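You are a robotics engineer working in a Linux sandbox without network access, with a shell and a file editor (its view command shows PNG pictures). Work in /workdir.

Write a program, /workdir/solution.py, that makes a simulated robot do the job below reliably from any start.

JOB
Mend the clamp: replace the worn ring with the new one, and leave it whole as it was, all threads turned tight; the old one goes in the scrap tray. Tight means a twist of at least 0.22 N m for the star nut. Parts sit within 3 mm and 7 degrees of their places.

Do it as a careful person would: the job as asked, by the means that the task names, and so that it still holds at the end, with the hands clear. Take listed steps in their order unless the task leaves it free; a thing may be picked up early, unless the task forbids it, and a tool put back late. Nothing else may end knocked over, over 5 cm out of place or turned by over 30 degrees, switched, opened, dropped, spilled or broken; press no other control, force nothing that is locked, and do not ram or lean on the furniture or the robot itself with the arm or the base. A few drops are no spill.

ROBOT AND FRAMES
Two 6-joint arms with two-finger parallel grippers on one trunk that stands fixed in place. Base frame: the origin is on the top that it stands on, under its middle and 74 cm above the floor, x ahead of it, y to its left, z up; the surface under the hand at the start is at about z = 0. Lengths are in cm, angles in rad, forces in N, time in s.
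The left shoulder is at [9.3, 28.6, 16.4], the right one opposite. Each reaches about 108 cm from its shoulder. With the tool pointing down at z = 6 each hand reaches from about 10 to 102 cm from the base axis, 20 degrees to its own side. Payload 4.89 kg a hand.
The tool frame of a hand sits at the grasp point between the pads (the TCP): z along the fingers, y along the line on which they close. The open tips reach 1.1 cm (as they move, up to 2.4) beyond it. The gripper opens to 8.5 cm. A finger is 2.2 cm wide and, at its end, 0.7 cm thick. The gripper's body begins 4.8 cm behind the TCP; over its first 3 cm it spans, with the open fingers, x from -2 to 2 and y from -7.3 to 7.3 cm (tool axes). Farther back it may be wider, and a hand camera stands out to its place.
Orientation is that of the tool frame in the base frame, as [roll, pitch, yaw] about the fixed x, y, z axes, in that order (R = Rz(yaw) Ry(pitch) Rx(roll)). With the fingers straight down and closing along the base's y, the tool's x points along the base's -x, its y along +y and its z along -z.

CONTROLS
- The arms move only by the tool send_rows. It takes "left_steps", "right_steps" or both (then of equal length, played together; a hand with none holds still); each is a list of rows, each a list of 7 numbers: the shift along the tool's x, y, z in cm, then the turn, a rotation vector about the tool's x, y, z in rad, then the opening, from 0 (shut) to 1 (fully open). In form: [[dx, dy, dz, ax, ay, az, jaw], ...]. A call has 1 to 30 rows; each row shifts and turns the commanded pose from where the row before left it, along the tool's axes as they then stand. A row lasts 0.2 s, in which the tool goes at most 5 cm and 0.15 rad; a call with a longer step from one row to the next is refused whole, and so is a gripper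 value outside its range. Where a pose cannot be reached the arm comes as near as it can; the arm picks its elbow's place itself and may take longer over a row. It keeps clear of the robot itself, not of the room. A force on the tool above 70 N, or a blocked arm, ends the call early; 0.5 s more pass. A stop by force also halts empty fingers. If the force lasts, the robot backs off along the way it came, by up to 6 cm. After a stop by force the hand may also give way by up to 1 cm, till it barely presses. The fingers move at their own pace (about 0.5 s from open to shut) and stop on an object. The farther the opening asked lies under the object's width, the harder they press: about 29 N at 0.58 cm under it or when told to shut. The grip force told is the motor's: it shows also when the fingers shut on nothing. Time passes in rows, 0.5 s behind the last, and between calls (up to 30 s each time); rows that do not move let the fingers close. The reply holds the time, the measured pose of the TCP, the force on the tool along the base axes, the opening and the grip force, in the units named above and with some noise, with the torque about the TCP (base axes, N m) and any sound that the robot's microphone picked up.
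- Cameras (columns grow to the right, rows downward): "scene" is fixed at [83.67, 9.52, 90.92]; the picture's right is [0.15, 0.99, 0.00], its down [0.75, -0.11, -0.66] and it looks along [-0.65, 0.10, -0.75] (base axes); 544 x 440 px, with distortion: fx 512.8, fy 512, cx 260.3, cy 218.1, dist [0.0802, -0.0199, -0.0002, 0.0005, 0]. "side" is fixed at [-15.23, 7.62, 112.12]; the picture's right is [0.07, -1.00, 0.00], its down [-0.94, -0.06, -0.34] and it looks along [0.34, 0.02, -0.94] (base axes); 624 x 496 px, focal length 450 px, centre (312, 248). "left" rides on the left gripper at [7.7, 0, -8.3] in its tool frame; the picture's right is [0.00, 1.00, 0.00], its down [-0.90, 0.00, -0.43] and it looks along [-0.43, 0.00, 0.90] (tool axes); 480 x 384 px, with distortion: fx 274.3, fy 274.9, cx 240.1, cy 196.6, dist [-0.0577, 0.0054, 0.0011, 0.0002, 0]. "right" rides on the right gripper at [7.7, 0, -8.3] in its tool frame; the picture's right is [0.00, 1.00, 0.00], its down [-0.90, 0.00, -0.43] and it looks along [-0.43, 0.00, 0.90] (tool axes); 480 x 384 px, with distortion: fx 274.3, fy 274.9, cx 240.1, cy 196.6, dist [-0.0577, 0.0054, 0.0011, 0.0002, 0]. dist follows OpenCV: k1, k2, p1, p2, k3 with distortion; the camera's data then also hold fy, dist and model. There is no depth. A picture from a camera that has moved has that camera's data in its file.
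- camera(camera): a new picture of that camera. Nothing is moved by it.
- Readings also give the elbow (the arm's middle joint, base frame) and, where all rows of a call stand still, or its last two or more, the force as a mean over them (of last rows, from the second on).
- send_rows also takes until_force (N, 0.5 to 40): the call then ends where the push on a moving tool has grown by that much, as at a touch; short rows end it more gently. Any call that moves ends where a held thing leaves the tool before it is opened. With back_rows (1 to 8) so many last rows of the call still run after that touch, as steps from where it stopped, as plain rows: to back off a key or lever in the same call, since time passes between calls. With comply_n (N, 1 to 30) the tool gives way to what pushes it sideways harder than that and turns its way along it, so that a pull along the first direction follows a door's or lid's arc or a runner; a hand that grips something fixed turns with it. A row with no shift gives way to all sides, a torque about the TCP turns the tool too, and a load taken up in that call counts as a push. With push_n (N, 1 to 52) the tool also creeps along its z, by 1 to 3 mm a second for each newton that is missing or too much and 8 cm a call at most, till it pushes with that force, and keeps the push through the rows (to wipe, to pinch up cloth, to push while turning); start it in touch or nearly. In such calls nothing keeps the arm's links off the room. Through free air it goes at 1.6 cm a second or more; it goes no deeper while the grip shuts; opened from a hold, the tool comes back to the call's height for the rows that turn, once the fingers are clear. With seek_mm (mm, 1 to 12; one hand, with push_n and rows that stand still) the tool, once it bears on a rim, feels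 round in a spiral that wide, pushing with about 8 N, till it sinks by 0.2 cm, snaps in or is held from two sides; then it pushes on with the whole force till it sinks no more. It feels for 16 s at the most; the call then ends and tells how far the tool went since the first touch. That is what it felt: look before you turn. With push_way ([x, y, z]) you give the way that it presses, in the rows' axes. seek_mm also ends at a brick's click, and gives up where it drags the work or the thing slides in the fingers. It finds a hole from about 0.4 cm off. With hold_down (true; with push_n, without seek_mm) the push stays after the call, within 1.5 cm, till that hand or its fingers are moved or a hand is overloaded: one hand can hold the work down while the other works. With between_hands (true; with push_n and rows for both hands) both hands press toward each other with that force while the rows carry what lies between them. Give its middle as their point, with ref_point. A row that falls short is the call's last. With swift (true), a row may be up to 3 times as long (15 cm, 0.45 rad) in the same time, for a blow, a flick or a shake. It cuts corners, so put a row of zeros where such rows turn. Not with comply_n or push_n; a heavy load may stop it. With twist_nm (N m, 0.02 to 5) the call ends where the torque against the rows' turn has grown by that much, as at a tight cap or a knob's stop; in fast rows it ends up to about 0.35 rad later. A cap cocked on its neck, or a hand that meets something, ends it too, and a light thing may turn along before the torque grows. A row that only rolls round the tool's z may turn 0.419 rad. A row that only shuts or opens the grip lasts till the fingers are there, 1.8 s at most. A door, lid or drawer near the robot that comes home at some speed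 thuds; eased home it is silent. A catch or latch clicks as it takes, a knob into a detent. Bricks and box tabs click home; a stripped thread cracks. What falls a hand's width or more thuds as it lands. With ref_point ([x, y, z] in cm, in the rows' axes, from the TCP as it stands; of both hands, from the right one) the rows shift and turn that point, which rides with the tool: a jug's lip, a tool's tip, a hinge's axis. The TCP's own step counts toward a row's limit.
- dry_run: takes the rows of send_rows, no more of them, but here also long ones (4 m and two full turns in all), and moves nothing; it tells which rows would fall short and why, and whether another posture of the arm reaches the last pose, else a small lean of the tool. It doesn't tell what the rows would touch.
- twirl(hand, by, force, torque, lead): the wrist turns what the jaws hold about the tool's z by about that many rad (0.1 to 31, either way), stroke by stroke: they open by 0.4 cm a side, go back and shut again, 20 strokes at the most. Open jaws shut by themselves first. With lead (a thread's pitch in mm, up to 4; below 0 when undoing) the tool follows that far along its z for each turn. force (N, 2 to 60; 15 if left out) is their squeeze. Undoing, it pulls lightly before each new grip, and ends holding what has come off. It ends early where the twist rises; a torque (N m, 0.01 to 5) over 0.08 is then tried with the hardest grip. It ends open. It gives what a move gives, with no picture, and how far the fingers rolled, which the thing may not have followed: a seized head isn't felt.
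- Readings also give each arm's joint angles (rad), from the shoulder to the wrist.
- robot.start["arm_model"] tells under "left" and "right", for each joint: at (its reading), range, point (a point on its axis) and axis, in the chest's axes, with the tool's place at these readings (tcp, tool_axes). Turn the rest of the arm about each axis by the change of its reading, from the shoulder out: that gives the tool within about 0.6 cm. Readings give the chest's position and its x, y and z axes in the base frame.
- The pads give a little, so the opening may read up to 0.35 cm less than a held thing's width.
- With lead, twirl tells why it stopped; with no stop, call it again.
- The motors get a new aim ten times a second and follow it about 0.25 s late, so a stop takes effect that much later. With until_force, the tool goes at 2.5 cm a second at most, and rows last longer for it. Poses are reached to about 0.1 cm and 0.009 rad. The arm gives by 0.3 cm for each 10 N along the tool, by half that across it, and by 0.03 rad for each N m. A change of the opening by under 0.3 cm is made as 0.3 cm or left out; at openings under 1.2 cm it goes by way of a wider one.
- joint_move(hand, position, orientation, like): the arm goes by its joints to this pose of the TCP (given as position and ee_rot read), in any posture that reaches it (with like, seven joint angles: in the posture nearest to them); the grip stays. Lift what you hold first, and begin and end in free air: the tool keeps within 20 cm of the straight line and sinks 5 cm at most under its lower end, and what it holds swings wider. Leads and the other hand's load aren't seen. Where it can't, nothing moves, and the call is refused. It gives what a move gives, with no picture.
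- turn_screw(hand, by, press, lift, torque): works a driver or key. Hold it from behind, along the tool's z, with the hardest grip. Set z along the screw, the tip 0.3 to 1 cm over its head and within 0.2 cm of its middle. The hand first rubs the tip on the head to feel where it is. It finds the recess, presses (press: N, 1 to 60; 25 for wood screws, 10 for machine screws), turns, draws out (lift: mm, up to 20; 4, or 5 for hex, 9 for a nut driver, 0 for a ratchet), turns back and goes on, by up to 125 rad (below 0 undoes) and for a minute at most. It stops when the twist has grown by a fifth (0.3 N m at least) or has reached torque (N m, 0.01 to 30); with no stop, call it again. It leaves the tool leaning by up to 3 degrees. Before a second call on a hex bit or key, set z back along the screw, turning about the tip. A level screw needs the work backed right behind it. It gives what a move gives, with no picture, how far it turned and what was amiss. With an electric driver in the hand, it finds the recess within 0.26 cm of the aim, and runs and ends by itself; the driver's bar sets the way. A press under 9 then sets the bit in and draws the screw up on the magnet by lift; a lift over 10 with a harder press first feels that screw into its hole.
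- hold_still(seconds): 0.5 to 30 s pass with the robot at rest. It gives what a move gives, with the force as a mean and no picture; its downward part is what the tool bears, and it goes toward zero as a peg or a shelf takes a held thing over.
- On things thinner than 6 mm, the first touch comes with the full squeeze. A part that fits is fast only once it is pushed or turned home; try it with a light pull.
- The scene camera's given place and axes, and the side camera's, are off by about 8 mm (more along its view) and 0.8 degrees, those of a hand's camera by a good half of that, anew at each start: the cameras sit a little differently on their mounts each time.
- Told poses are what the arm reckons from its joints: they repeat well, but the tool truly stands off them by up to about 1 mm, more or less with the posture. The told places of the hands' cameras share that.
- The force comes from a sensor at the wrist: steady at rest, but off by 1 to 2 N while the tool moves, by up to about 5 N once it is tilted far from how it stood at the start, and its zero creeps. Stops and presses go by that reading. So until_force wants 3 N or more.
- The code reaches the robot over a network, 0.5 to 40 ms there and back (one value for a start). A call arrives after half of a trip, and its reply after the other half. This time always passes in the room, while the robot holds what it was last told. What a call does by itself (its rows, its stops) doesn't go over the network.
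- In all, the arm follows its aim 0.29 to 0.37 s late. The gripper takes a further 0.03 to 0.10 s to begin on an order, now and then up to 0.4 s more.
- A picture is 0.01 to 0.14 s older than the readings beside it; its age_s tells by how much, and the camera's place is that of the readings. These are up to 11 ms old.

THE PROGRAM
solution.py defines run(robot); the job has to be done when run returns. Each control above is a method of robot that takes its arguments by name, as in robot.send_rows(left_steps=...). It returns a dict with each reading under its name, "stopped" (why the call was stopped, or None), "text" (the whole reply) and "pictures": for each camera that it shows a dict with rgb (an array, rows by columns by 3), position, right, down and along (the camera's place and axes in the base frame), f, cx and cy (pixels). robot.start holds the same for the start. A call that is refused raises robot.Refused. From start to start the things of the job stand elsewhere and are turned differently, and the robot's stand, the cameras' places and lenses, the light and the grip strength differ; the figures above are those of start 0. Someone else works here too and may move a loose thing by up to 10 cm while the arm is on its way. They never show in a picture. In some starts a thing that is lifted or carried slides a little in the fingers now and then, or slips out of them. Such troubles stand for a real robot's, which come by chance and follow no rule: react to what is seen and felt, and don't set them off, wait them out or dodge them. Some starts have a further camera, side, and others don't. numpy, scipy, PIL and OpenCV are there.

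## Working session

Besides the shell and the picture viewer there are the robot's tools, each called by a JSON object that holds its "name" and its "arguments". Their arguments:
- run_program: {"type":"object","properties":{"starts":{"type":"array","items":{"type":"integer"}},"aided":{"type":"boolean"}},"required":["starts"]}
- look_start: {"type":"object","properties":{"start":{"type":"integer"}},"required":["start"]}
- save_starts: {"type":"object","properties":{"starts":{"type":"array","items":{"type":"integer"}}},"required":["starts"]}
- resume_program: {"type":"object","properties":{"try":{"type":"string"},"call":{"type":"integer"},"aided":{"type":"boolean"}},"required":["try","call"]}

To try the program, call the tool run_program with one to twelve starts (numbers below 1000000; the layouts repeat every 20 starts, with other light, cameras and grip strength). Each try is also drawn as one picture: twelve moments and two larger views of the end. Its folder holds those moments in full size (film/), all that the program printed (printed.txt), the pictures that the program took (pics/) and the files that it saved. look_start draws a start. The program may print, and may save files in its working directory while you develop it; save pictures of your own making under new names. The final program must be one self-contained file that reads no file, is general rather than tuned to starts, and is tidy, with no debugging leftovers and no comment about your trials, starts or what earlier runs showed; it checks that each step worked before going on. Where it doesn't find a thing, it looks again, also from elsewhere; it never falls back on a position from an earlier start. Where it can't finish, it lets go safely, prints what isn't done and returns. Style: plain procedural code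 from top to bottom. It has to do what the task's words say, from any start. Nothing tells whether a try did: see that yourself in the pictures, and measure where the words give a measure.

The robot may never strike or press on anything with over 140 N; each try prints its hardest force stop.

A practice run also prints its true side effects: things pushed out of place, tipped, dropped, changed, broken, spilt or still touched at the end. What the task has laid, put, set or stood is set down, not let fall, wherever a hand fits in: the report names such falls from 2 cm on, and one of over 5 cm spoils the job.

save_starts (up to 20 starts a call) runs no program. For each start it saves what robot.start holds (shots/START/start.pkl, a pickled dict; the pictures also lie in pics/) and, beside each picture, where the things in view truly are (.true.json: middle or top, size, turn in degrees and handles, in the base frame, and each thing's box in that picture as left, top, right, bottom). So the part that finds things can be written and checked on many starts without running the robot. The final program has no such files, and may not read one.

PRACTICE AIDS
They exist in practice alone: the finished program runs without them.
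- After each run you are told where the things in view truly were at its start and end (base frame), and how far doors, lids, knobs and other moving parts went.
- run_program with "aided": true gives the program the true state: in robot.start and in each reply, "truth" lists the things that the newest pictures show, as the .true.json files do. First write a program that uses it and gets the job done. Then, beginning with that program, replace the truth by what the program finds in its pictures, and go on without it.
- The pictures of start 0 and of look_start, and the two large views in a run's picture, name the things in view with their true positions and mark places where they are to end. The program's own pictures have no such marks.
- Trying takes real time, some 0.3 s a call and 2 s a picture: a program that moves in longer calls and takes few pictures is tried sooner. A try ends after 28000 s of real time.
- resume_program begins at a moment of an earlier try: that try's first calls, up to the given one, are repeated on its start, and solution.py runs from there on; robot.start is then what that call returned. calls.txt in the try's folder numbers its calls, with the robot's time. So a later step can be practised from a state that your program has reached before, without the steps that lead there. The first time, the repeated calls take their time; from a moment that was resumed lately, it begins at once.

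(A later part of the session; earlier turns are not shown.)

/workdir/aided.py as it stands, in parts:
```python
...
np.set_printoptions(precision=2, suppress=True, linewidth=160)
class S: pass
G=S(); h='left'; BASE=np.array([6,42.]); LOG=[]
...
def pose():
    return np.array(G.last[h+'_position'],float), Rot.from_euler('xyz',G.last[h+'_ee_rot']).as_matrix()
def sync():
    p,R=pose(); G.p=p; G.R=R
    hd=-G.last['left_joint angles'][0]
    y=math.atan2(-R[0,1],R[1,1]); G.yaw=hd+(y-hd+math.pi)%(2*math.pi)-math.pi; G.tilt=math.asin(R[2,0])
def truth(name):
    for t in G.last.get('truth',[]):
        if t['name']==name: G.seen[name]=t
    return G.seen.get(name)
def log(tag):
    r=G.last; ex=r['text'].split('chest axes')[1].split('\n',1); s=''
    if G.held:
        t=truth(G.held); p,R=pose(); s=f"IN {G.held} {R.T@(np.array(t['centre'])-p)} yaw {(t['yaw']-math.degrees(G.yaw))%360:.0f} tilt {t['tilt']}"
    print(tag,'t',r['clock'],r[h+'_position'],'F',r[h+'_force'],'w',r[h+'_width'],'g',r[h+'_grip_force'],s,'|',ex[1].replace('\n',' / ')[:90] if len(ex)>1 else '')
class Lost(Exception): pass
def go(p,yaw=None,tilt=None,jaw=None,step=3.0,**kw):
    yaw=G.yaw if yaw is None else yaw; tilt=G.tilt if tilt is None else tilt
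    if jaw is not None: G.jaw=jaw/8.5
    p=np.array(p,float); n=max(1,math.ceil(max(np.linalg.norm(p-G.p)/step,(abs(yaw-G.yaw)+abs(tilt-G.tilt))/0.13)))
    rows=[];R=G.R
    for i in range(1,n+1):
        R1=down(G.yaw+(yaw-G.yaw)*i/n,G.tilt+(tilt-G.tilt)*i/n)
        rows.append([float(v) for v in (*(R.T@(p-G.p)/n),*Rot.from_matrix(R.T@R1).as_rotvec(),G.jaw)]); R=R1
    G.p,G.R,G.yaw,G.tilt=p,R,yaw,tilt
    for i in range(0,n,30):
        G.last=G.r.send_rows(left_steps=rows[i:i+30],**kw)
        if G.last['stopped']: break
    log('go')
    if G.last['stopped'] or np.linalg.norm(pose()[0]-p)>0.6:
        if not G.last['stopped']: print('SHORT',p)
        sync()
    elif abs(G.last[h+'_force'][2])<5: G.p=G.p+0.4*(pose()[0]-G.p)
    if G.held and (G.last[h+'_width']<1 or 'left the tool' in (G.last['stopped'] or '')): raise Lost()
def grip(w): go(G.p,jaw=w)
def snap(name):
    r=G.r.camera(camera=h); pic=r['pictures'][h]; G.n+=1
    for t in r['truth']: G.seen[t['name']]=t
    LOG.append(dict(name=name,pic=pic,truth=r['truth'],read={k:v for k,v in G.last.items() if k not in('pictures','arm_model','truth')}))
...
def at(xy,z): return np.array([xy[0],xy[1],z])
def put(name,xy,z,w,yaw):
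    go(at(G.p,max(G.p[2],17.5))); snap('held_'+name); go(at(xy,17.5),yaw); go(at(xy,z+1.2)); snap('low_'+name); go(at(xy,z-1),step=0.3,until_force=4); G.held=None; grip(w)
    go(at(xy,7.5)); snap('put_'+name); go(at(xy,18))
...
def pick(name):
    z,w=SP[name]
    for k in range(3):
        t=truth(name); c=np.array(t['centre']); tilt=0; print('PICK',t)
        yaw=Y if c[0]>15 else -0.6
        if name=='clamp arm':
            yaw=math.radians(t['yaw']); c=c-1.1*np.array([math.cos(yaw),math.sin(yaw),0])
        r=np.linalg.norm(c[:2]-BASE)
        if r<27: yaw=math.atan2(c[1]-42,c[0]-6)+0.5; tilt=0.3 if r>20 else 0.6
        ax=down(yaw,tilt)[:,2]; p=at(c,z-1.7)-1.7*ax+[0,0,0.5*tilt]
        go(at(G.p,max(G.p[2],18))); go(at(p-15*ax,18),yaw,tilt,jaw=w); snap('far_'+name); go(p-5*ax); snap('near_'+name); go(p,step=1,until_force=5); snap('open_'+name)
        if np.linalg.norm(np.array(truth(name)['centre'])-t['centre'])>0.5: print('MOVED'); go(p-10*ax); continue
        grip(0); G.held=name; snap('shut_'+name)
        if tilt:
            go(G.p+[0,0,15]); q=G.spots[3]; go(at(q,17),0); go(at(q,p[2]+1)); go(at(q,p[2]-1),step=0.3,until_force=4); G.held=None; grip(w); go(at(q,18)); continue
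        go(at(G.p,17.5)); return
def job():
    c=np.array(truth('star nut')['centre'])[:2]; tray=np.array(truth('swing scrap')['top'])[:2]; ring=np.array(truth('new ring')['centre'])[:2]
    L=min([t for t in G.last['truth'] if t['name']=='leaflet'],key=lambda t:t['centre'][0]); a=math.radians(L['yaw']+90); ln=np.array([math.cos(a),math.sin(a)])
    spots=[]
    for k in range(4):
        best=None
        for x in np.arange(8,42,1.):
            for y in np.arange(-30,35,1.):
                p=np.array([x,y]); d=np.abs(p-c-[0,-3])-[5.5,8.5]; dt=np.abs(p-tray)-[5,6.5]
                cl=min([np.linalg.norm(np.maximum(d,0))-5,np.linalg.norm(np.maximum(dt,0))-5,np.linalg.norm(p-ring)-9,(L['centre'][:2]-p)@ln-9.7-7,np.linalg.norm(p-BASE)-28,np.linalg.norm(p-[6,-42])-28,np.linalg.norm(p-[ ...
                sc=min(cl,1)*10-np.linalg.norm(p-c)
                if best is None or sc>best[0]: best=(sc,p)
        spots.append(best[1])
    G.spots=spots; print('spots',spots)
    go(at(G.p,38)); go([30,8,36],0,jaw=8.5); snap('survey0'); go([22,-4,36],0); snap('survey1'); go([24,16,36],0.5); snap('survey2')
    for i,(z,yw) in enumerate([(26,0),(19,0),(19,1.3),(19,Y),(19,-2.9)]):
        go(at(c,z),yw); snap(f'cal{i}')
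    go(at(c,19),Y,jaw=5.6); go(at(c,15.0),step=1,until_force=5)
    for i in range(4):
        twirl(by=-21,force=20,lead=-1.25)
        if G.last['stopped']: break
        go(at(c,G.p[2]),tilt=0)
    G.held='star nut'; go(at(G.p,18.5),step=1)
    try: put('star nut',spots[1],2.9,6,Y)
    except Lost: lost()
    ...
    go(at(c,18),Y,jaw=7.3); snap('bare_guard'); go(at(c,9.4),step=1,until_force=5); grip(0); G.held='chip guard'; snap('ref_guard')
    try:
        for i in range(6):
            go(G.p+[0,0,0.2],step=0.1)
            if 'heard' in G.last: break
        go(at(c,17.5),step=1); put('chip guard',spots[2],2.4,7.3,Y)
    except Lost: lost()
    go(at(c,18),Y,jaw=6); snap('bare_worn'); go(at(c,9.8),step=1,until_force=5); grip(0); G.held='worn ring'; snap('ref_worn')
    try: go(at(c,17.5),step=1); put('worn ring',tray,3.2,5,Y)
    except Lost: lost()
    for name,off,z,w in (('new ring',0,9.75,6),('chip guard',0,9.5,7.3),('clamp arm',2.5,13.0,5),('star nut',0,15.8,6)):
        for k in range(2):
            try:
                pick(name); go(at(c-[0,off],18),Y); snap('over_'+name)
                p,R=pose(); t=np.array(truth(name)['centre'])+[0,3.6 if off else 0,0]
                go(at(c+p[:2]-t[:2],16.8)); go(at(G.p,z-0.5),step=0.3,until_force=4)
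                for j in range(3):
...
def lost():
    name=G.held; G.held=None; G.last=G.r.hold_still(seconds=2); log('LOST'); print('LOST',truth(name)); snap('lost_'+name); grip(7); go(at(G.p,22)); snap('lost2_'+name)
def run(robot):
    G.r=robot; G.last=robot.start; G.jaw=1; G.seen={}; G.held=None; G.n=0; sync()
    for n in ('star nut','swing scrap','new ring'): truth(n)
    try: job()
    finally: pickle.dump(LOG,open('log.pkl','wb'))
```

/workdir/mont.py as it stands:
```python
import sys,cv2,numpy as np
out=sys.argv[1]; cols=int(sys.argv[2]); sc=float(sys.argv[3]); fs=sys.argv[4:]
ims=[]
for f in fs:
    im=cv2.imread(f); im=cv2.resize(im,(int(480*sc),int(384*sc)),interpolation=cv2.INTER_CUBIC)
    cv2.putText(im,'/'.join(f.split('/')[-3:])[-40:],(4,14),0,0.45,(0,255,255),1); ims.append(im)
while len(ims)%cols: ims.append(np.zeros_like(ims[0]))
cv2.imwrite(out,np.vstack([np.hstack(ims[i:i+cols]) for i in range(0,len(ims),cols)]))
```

View /workdir/v/a.png

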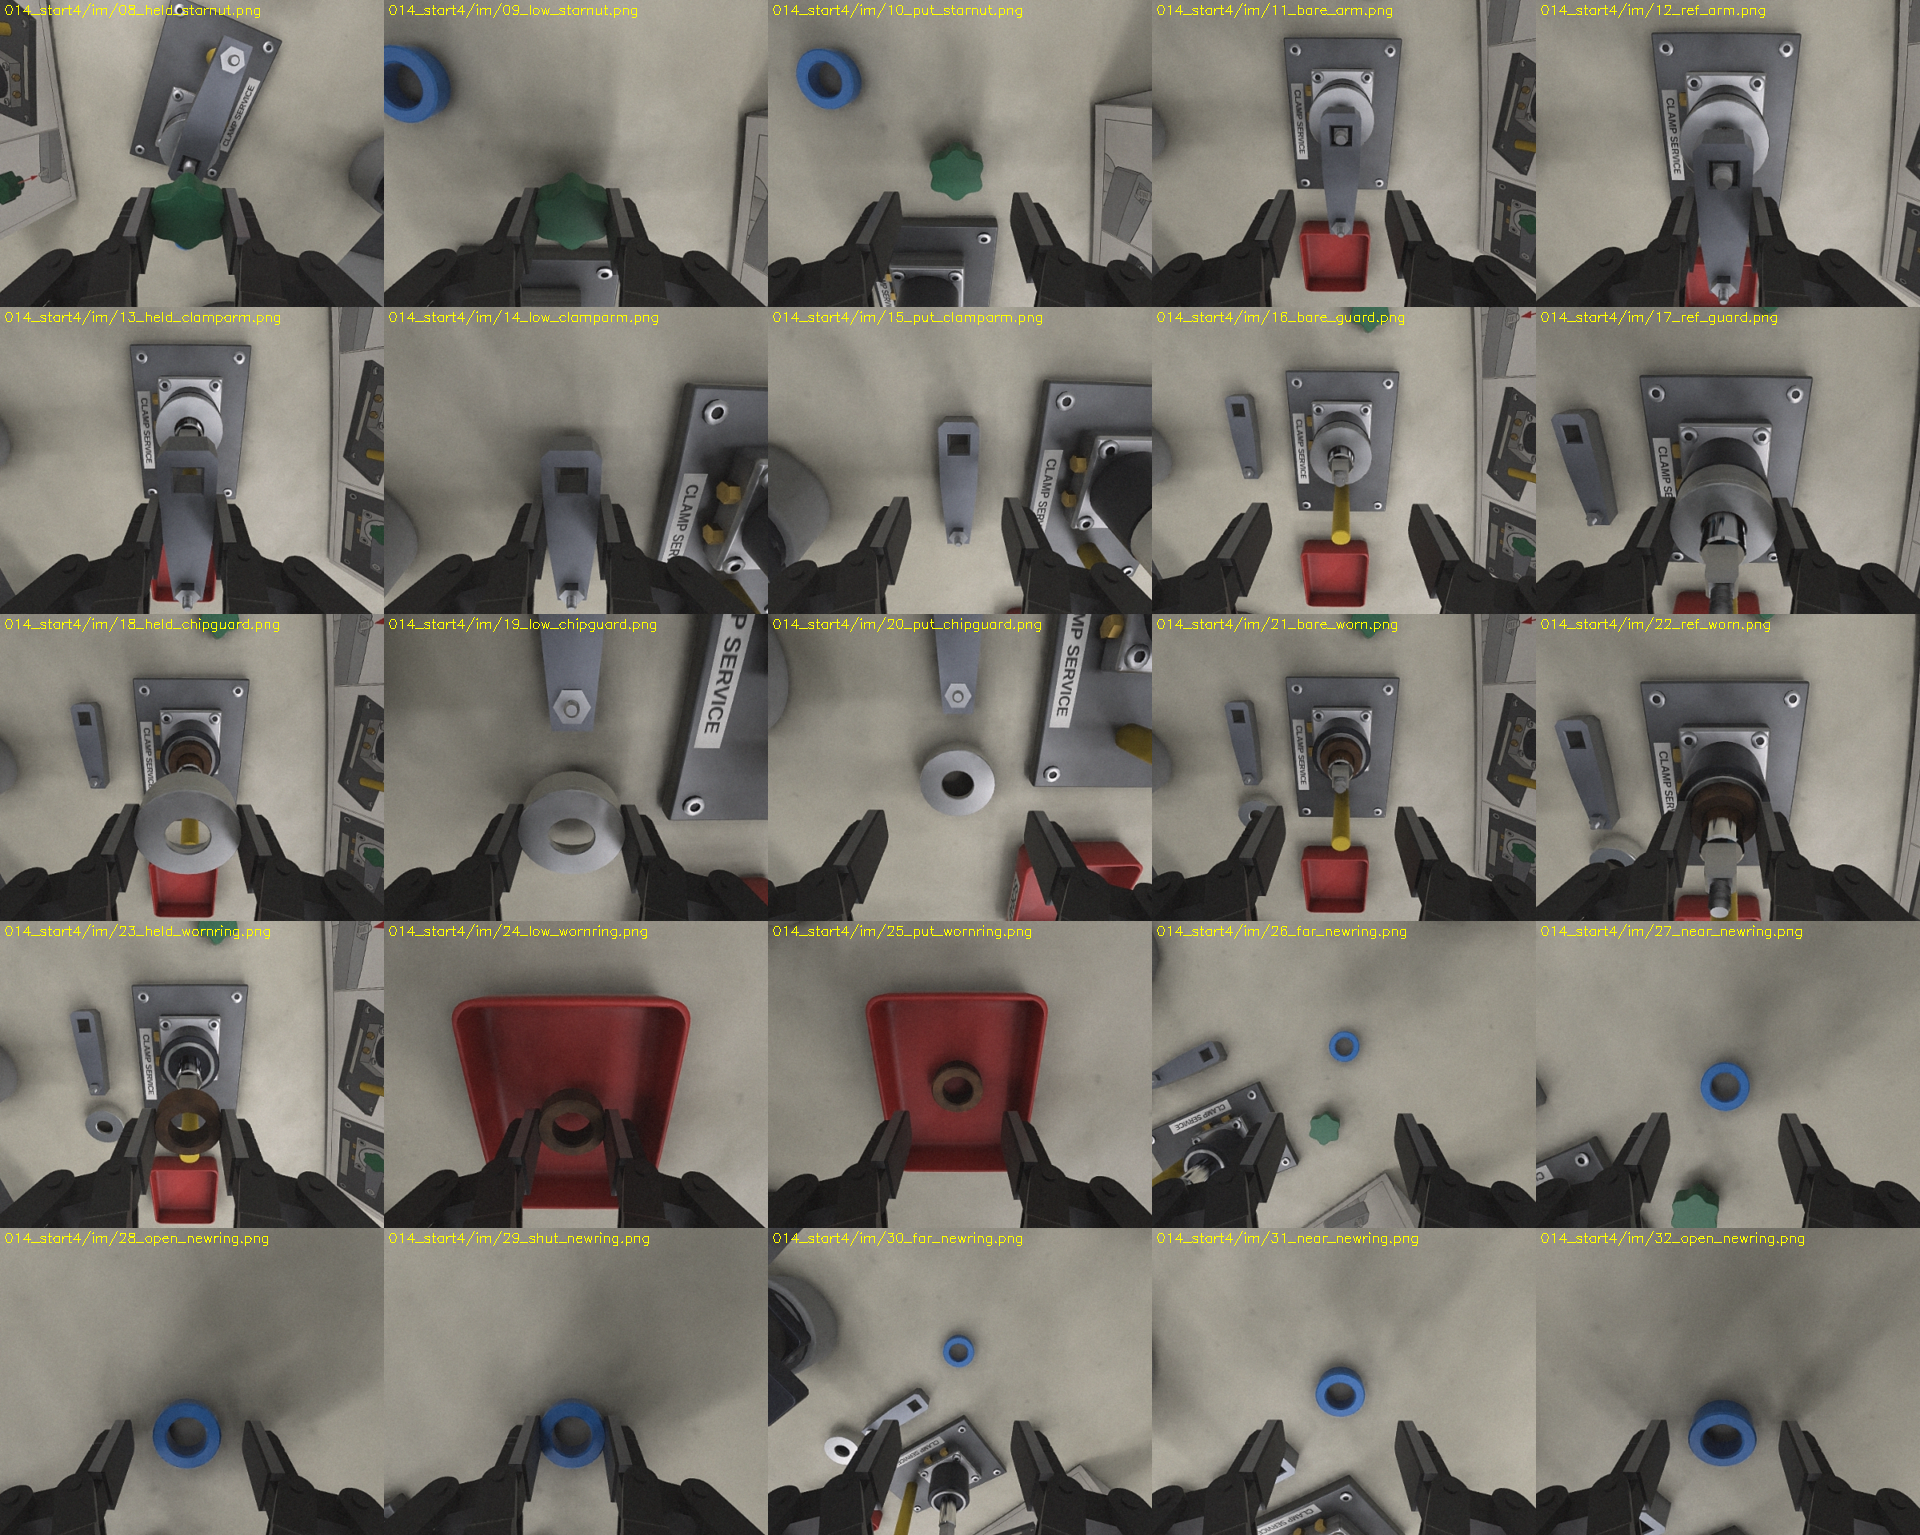

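View /workdir/v/b.png

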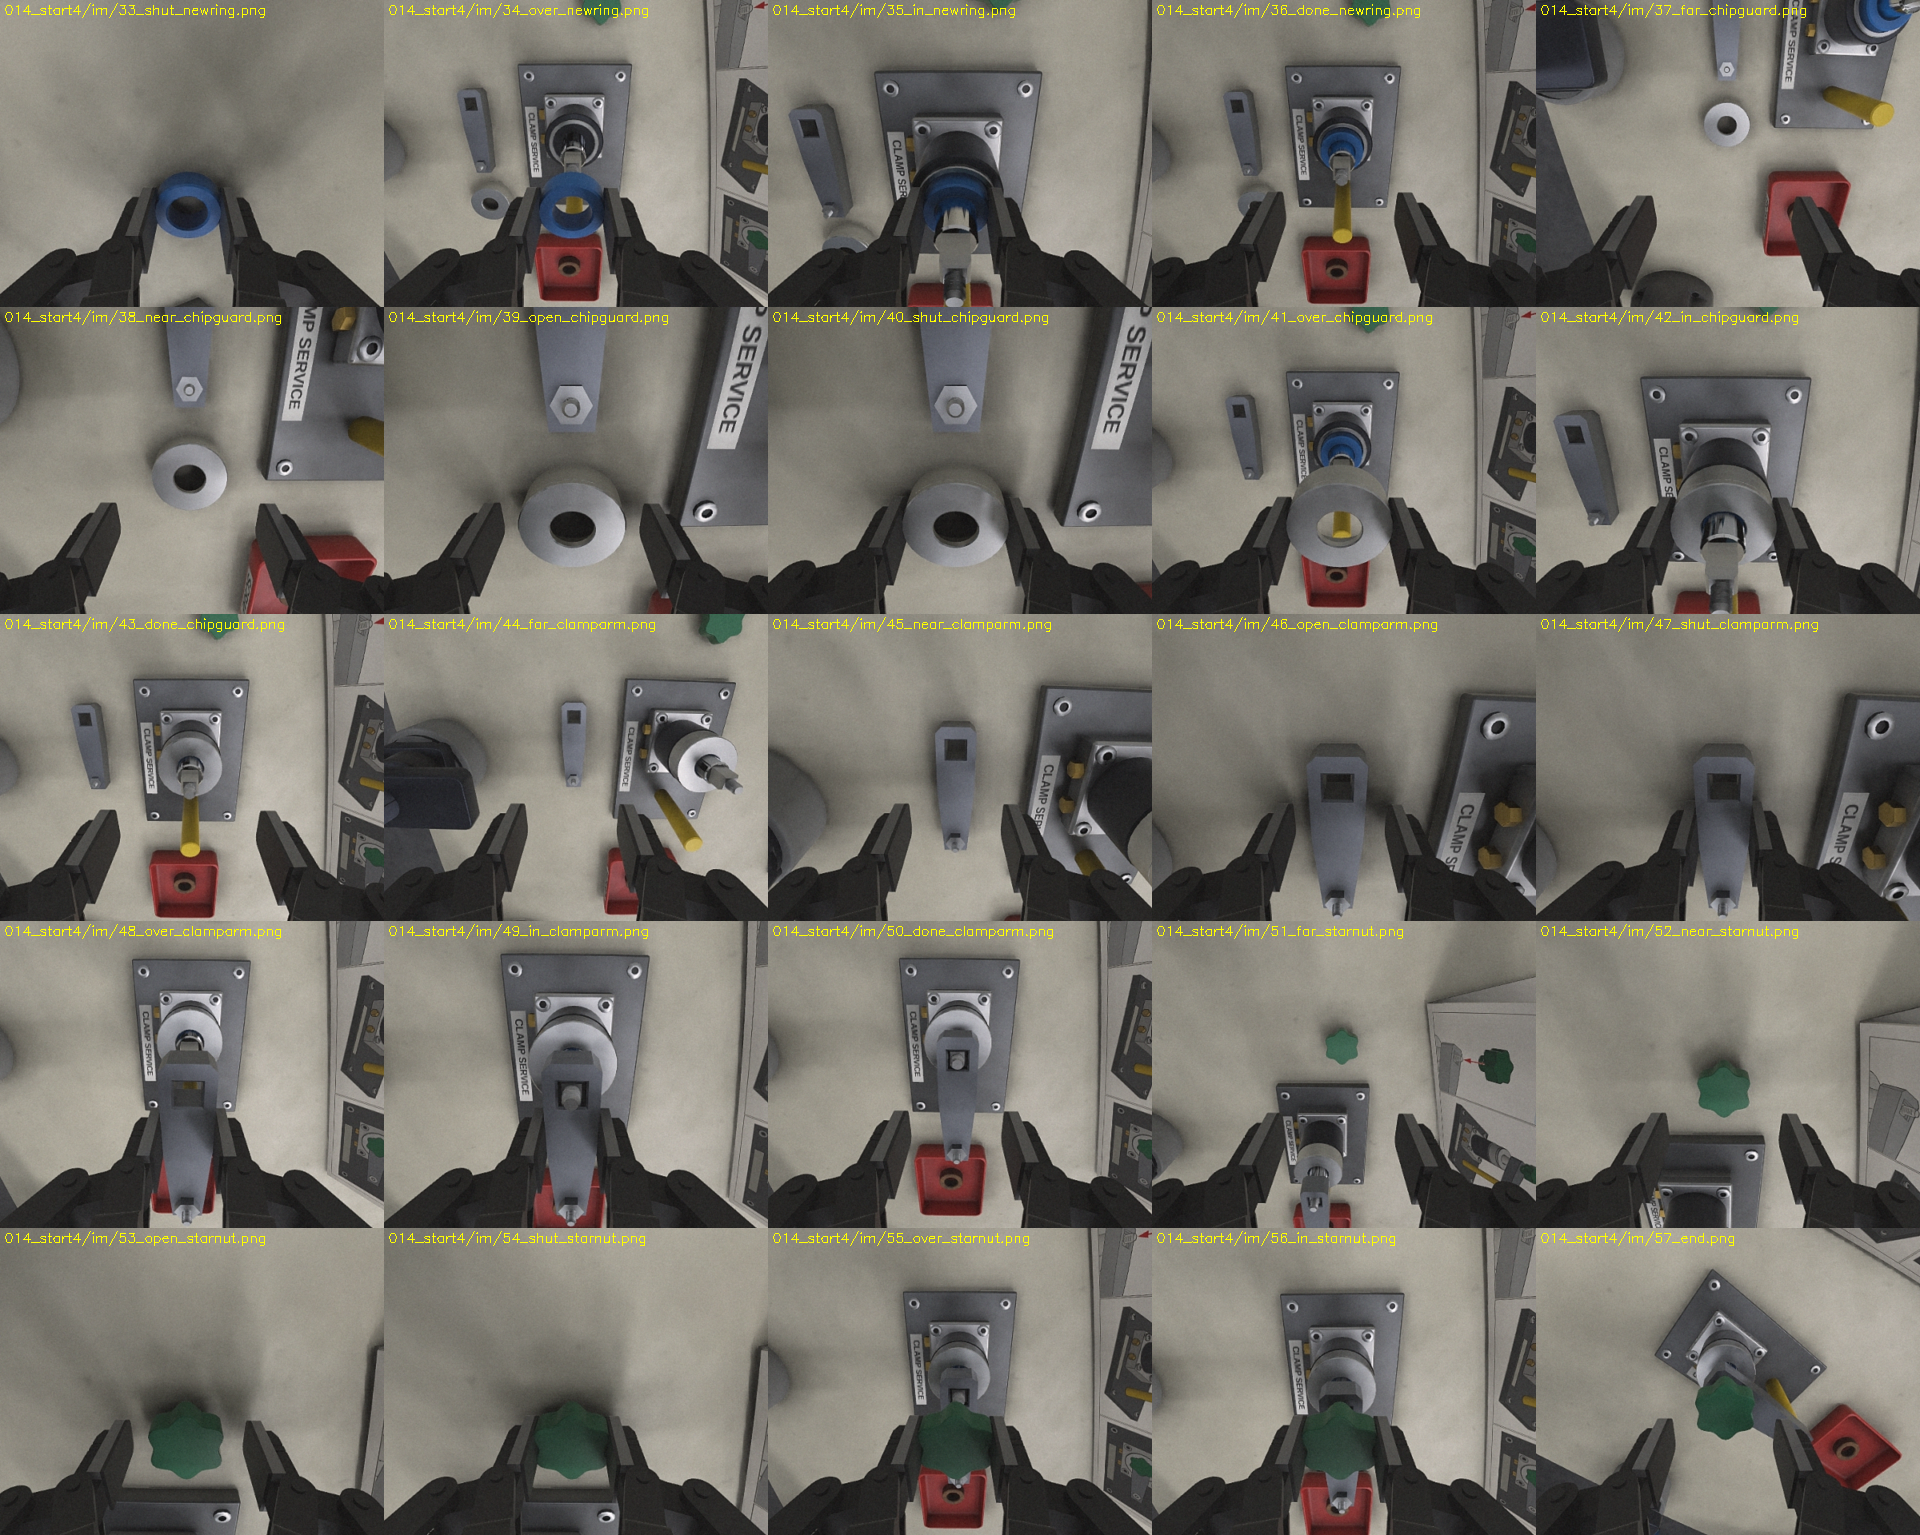

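```bash
cd /workdir && cat kin.py && python - <<'EOF'
import json,pickle
for s in range(20):
    T={}
    for c in ('scene','side','left','right'):
        try:
            for t in json.load(open(f'shots/{s}/pics/000_{c}.true.json'))['things']: T.setdefault(t['name'],t)
        except Exception as e: pass
    st=pickle.load(open(f'shots/{s}/start.pkl','rb'))
    g=lambda n:(T[n].get('centre',T[n].get('top'))[:2] if n in T else None)
    print(s,'nut',g('star nut'),'tray',g('swing scrap'),'ring',g('new ring'),'leaf',g('leaflet'),T['leaflet']['yaw'],'L',st['left_position'],'R',st['right_position'],sorted(set(T)-{'star nut','swing scrap','new ring','leaflet','clamp arm','chip guard','worn ring'}))
EOF
python mont.py v/a.png 4 1 shots/{0,1,2,3,5,7,8,9,12,13,15,17}/pics/000_side.png
```

```text
import pickle,numpy as np
from scipy.spatial.transform import Rotation as Rot
from scipy.optimize import least_squares
np.set_printoptions(precision=2,suppress=True,linewidth=200)
st=pickle.load(open('shots/0/start.pkl','rb')); M=st['arm_model']; chest=np.array(st['chest position'])
def fk(h,q,pts=False):
    m=M[h]; R=np.eye(3); t=np.zeros(3); P=[]
    for a,p,ax,qq in zip(m['at'],m['point'],m['axis'],q):
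        p=np.array(p); P.append(R@p+t+chest)
        r=Rot.from_rotvec(np.array(ax)*(qq-a)).as_matrix()
        t=R@(p-r@p)+t; R=R@r
    if pts: return P
    return R@np.array(m['tcp'])+t+chest, R@np.array(m['tool_axes']).T
def down(yaw): return Rot.from_euler('z',yaw).as_matrix()@np.diag([-1.,1,-1])
def ik(h,p,R,q0=None):
    q0=np.array(q0 if q0 is not None else M[h]['at'])
    def f(q):
        a,b=fk(h,q); return np.r_[a-p,30*Rot.from_matrix(b.T@R).as_rotvec(),q[2]]
    s=least_squares(f,q0); return s.x,s.cost
if __name__=='__main__':
    for h,p in [('left',[22.5,26,4.83]),('left',[22.5,26,1.5]),('left',[22.5,8,14]),('left',[22.5,13,8]),('left',[3.7,14,2.4]),('left',[1.3,10,2.4]),('left',[13.3,22.4,2.4]),('left',[13.2,20.2,2.4]),('left',[16.5,-21,3]),('right',[16.5,-21,3]),('right',[26.5,-26,3]),('right',[13.3,22.4,2.4]),('right',[20.1,32.8,2.4])]:
        q,c=ik(h,np.array(p),down(0)); print(h,p,q,round(c,3),[tuple(np.round(x).astype(int).tolist()) for x in fk(h,q,True)[1:]])
0 nut [22.5, 8.0] tray [21.5, -16.0] ring [3.7, 14.0] leaf [47.1, 13.9] -85.0 L [55.56, 40.39, 36.7] R [55.03, -10.75, 32.68] []
1 nut [27.5, -2.0] tray [26.5, -26.0] ring [16.9, -0.5] leaf [52.0, -1.5] -86.0 L [55.98, 3.52, 36.34] R [44.84, -40.52, 35.05] ['scrap tray']
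2 nut [27.5, 3.0] tray [26.5, -21.0] ring [34.4, 29.4] leaf [56.1, 16.0] -97.0 L [46.99, 30.71, 42.05] R [46.37, -10.2, 36.36] ['scrap tray']
3 nut [27.5, 13.0] tray [26.5, -11.0] ring [13.7, 5.3] leaf [60.7, 14.9] -101.0 L [50.78, 42.29, 35.46] R [47.37, -2.9, 41.15] []
4 nut [27.5, 3.0] tray [26.5, -21.0] ring [21.9, 21.1] leaf [54.0, 1.7] -75.0 L [52.47, 19.78, 35.75] R [44.78, -15.85, 42.73] []
5 nut [17.5, 3.0] tray [16.5, -21.0] ring [1.3, 10.0] leaf [49.3, 4.0] -95.0 L [59.53, 19.62, 33.62] R [47.91, -29.04, 33.95] []
6 nut [27.5, 13.0] tray [26.5, -11.0] ring [20.1, 32.8] leaf [48.8, 24.4] -89.0 L [49.47, 42.37, 36.14] R [56.03, -4.0, 36.93] []
7 nut [27.5, -2.0] tray [26.5, -26.0] ring [34.9, 9.1] leaf [51.1, 3.1] -84.0 L [53.96, 15.4, 33.87] R [47.72, -36.04, 37.77] ['scrap tray']
8 nut [22.5, 8.0] tray [21.5, -16.0] ring [7.8, 10.3] leaf [52.2, 18.7] -85.0 L [45.57, 32.76, 36.13] R [58.44, -20.12, 33.82] []
9 nut [22.5, 3.0] tray [21.5, -21.0] ring [21.6, 17.2] leaf [53.4, 10.1] -84.0 L [51.1, 23.28, 39.65] R [51.57, -22.11, 38.0] []
10 nut [22.5, 13.0] tray [21.5, -11.0] ring [24.8, 25.2] leaf [50.5, -0.7] -104.0 L [40.92, 44.32, 42.62] R [38.69, 2.35, 38.36] ['scrap tray']
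11 nut [27.5, 3.0] tray [26.5, -21.0] ring [30.1, 21.4] leaf [50.4, -9.9] -96.0 L [50.55, 24.26, 36.03] R [53.19, -17.79, 34.01] ['scrap tray']
12 nut [27.5, 3.0] tray [26.5, -21.0] ring [35.5, 31.8] leaf [59.3, 7.8] -89.0 L [53.95, 34.76, 40.85] R [46.29, -10.74, 36.79] ['scrap tray']
13 nut [22.5, 8.0] tray [21.5, -16.0] ring [26.1, 31.7] leaf [47.7, 10.7] -78.0 L [52.95, 49.54, 32.53] R [56.1, -1.2, 36.09] []
14 nut [22.5, 8.0] tray [21.5, -16.0] ring [9.3, 16.5] leaf [48.8, 17.5] -105.0 L [63.97, 47.0, 33.42] R [46.57, -9.33, 37.55] ['scrap tray']
15 nut [22.5, 13.0] tray [21.5, -11.0] ring [6.8, 6.9] leaf [50.1, 5.7] -96.0 L [42.59, 42.11, 40.7] R [46.92, -6.94, 42.31] []
16 nut [27.5, 3.0] tray [26.5, -21.0] ring [13.2, 20.2] leaf [59.6, -5.9] -79.0 L [55.52, 29.14, 33.05] R [53.39, -17.23, 38.78] []
17 nut [27.5, -2.0] tray [26.5, -26.0] ring [9.9, 3.3] leaf [51.8, 7.2] -73.0 L [55.95, 3.25, 37.99] R [58.03, -52.05, 36.88] []
18 nut [22.5, 8.0] tray [21.5, -16.0] ring [13.3, 22.4] leaf [47.1, -4.8] -88.0 L [59.94, 47.91, 33.05] R [46.11, -11.22, 37.14] ['scrap tray']
19 nut [27.5, 8.0] tray [26.5, -16.0] ring [15.7, 3.5] leaf [57.7, 4.0] -102.0 L [51.2, 22.91, 37.43] R [54.51, -13.12, 36.1] []
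```

View /workdir/v/a.png

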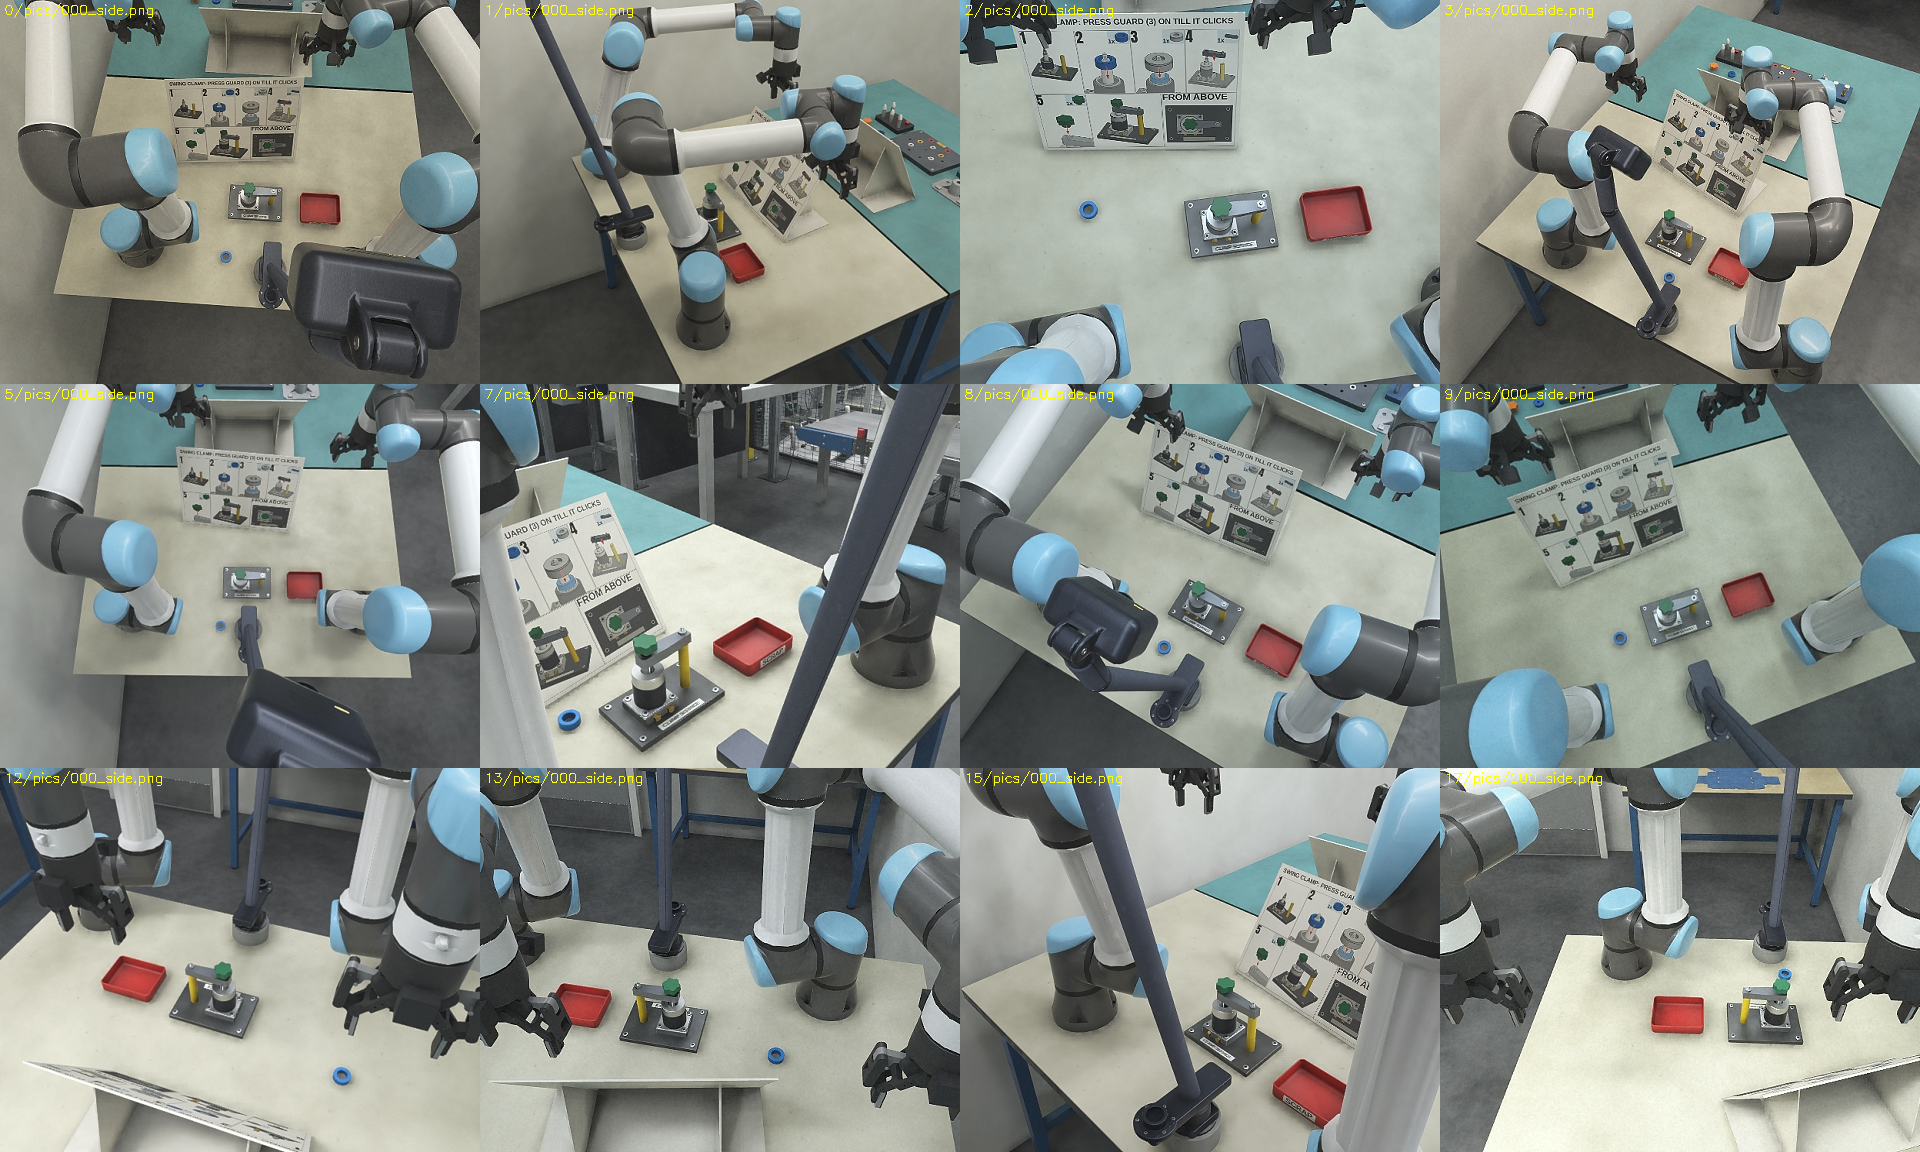

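```bash
cd /workdir && python - <<'EOF'
s=open('aided.py').read()
s=s.replace("class S: pass","""import builtins
FH=open('log.txt','w')
def print(*a): builtins.print(*a,file=FH,flush=True)
def say(*a): builtins.print(*a); print(*a)
class S: pass""")
s=s.replace("def snap(name):\n","def snap(name):\n    if not name.startswith(('lost','survey','cal','end','moved')): return\n")
s=s.replace("    print(tag,'t'","""    if G.held:
        v=np.r_[R.T@(np.array(t['centre'])-p),(t['yaw']-math.degrees(G.yaw))%360,t['tilt']]
        if G.prev is not None and G.prev[0]==G.held:
            d=v-G.prev[1]; d[3]=(d[3]+180)%360-180
            if np.abs(d[:3]).max()>0.25 or abs(d[3])>4 or abs(d[4])>3: say('SLIDE',G.held,r['clock'],tag,'z',p[2],d)
        G.prev=(G.held,v)
    else: G.prev=None
    print(tag,'t'""")
s=s.replace("G.n=0; sync()","G.n=0; G.prev=None; sync()")
s=s.replace("print('MOVED')","say('MOVED',name,t['centre'],truth(name)); snap('moved')").replace("print('LOST',truth(name))","say('LOST',G.last['clock'],G.p,truth(name))").replace("print('SHORT',p)","say('SHORT',p,pose()[0]) if np.linalg.norm(pose()[0]-p)>1 else 0")
s=s.replace("cl=min([","cl=min([np.linalg.norm(np.maximum(np.abs(p-[0,8*(k==0)]-c-[0,-3])-[5.5,8.5],0))-5,np.linalg.norm(np.maximum(np.abs(p-[0,8*(k==0)]-tray)-[5,6.5],0))-4,np.linalg.norm(p-[0,8*(k==0)]-ring)-7]+([np.linalg.norm(p-spots[0]+[0,6])-9] if k else [])+[")
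s=s.replace("jaw=8.5); snap('survey0')","""jaw=8.5)
    r=G.last; d=Rot.from_euler('xyz',r['right_ee_rot']).as_matrix().T@(np.array([54,-14,52])-r['right_position']); G.last=G.r.send_rows(right_steps=[[*map(float,d/15),0,0,0,1]]*15); print('RIGHT',G.last['right_position'],G.last['right_joint angles'])
    snap('survey0')""")
s=s.replace("try: go(at(c,17.5),step=1); put('worn ring',tray,3.2,5,Y)","""try:
        go(at(c,17.5),step=1); t2=np.array(truth('swing scrap')['top'])[:2]
        if np.linalg.norm(t2-tray)>0.5: say('TRAY MOVED',tray,t2)
        tray=t2+[1,2]; print(G.r.dry_run(left_steps=[[*map(float,G.R.T@(at(tray,17.5)-G.p)),0,0,0,0],[0,0,15,0,0,0,0]])['text']); put('worn ring',tray,3.2,5,Y)""")
open('aided2.py','w').write(s)
EOF
cp aided2.py solution.py
```

```text
(no output)
```

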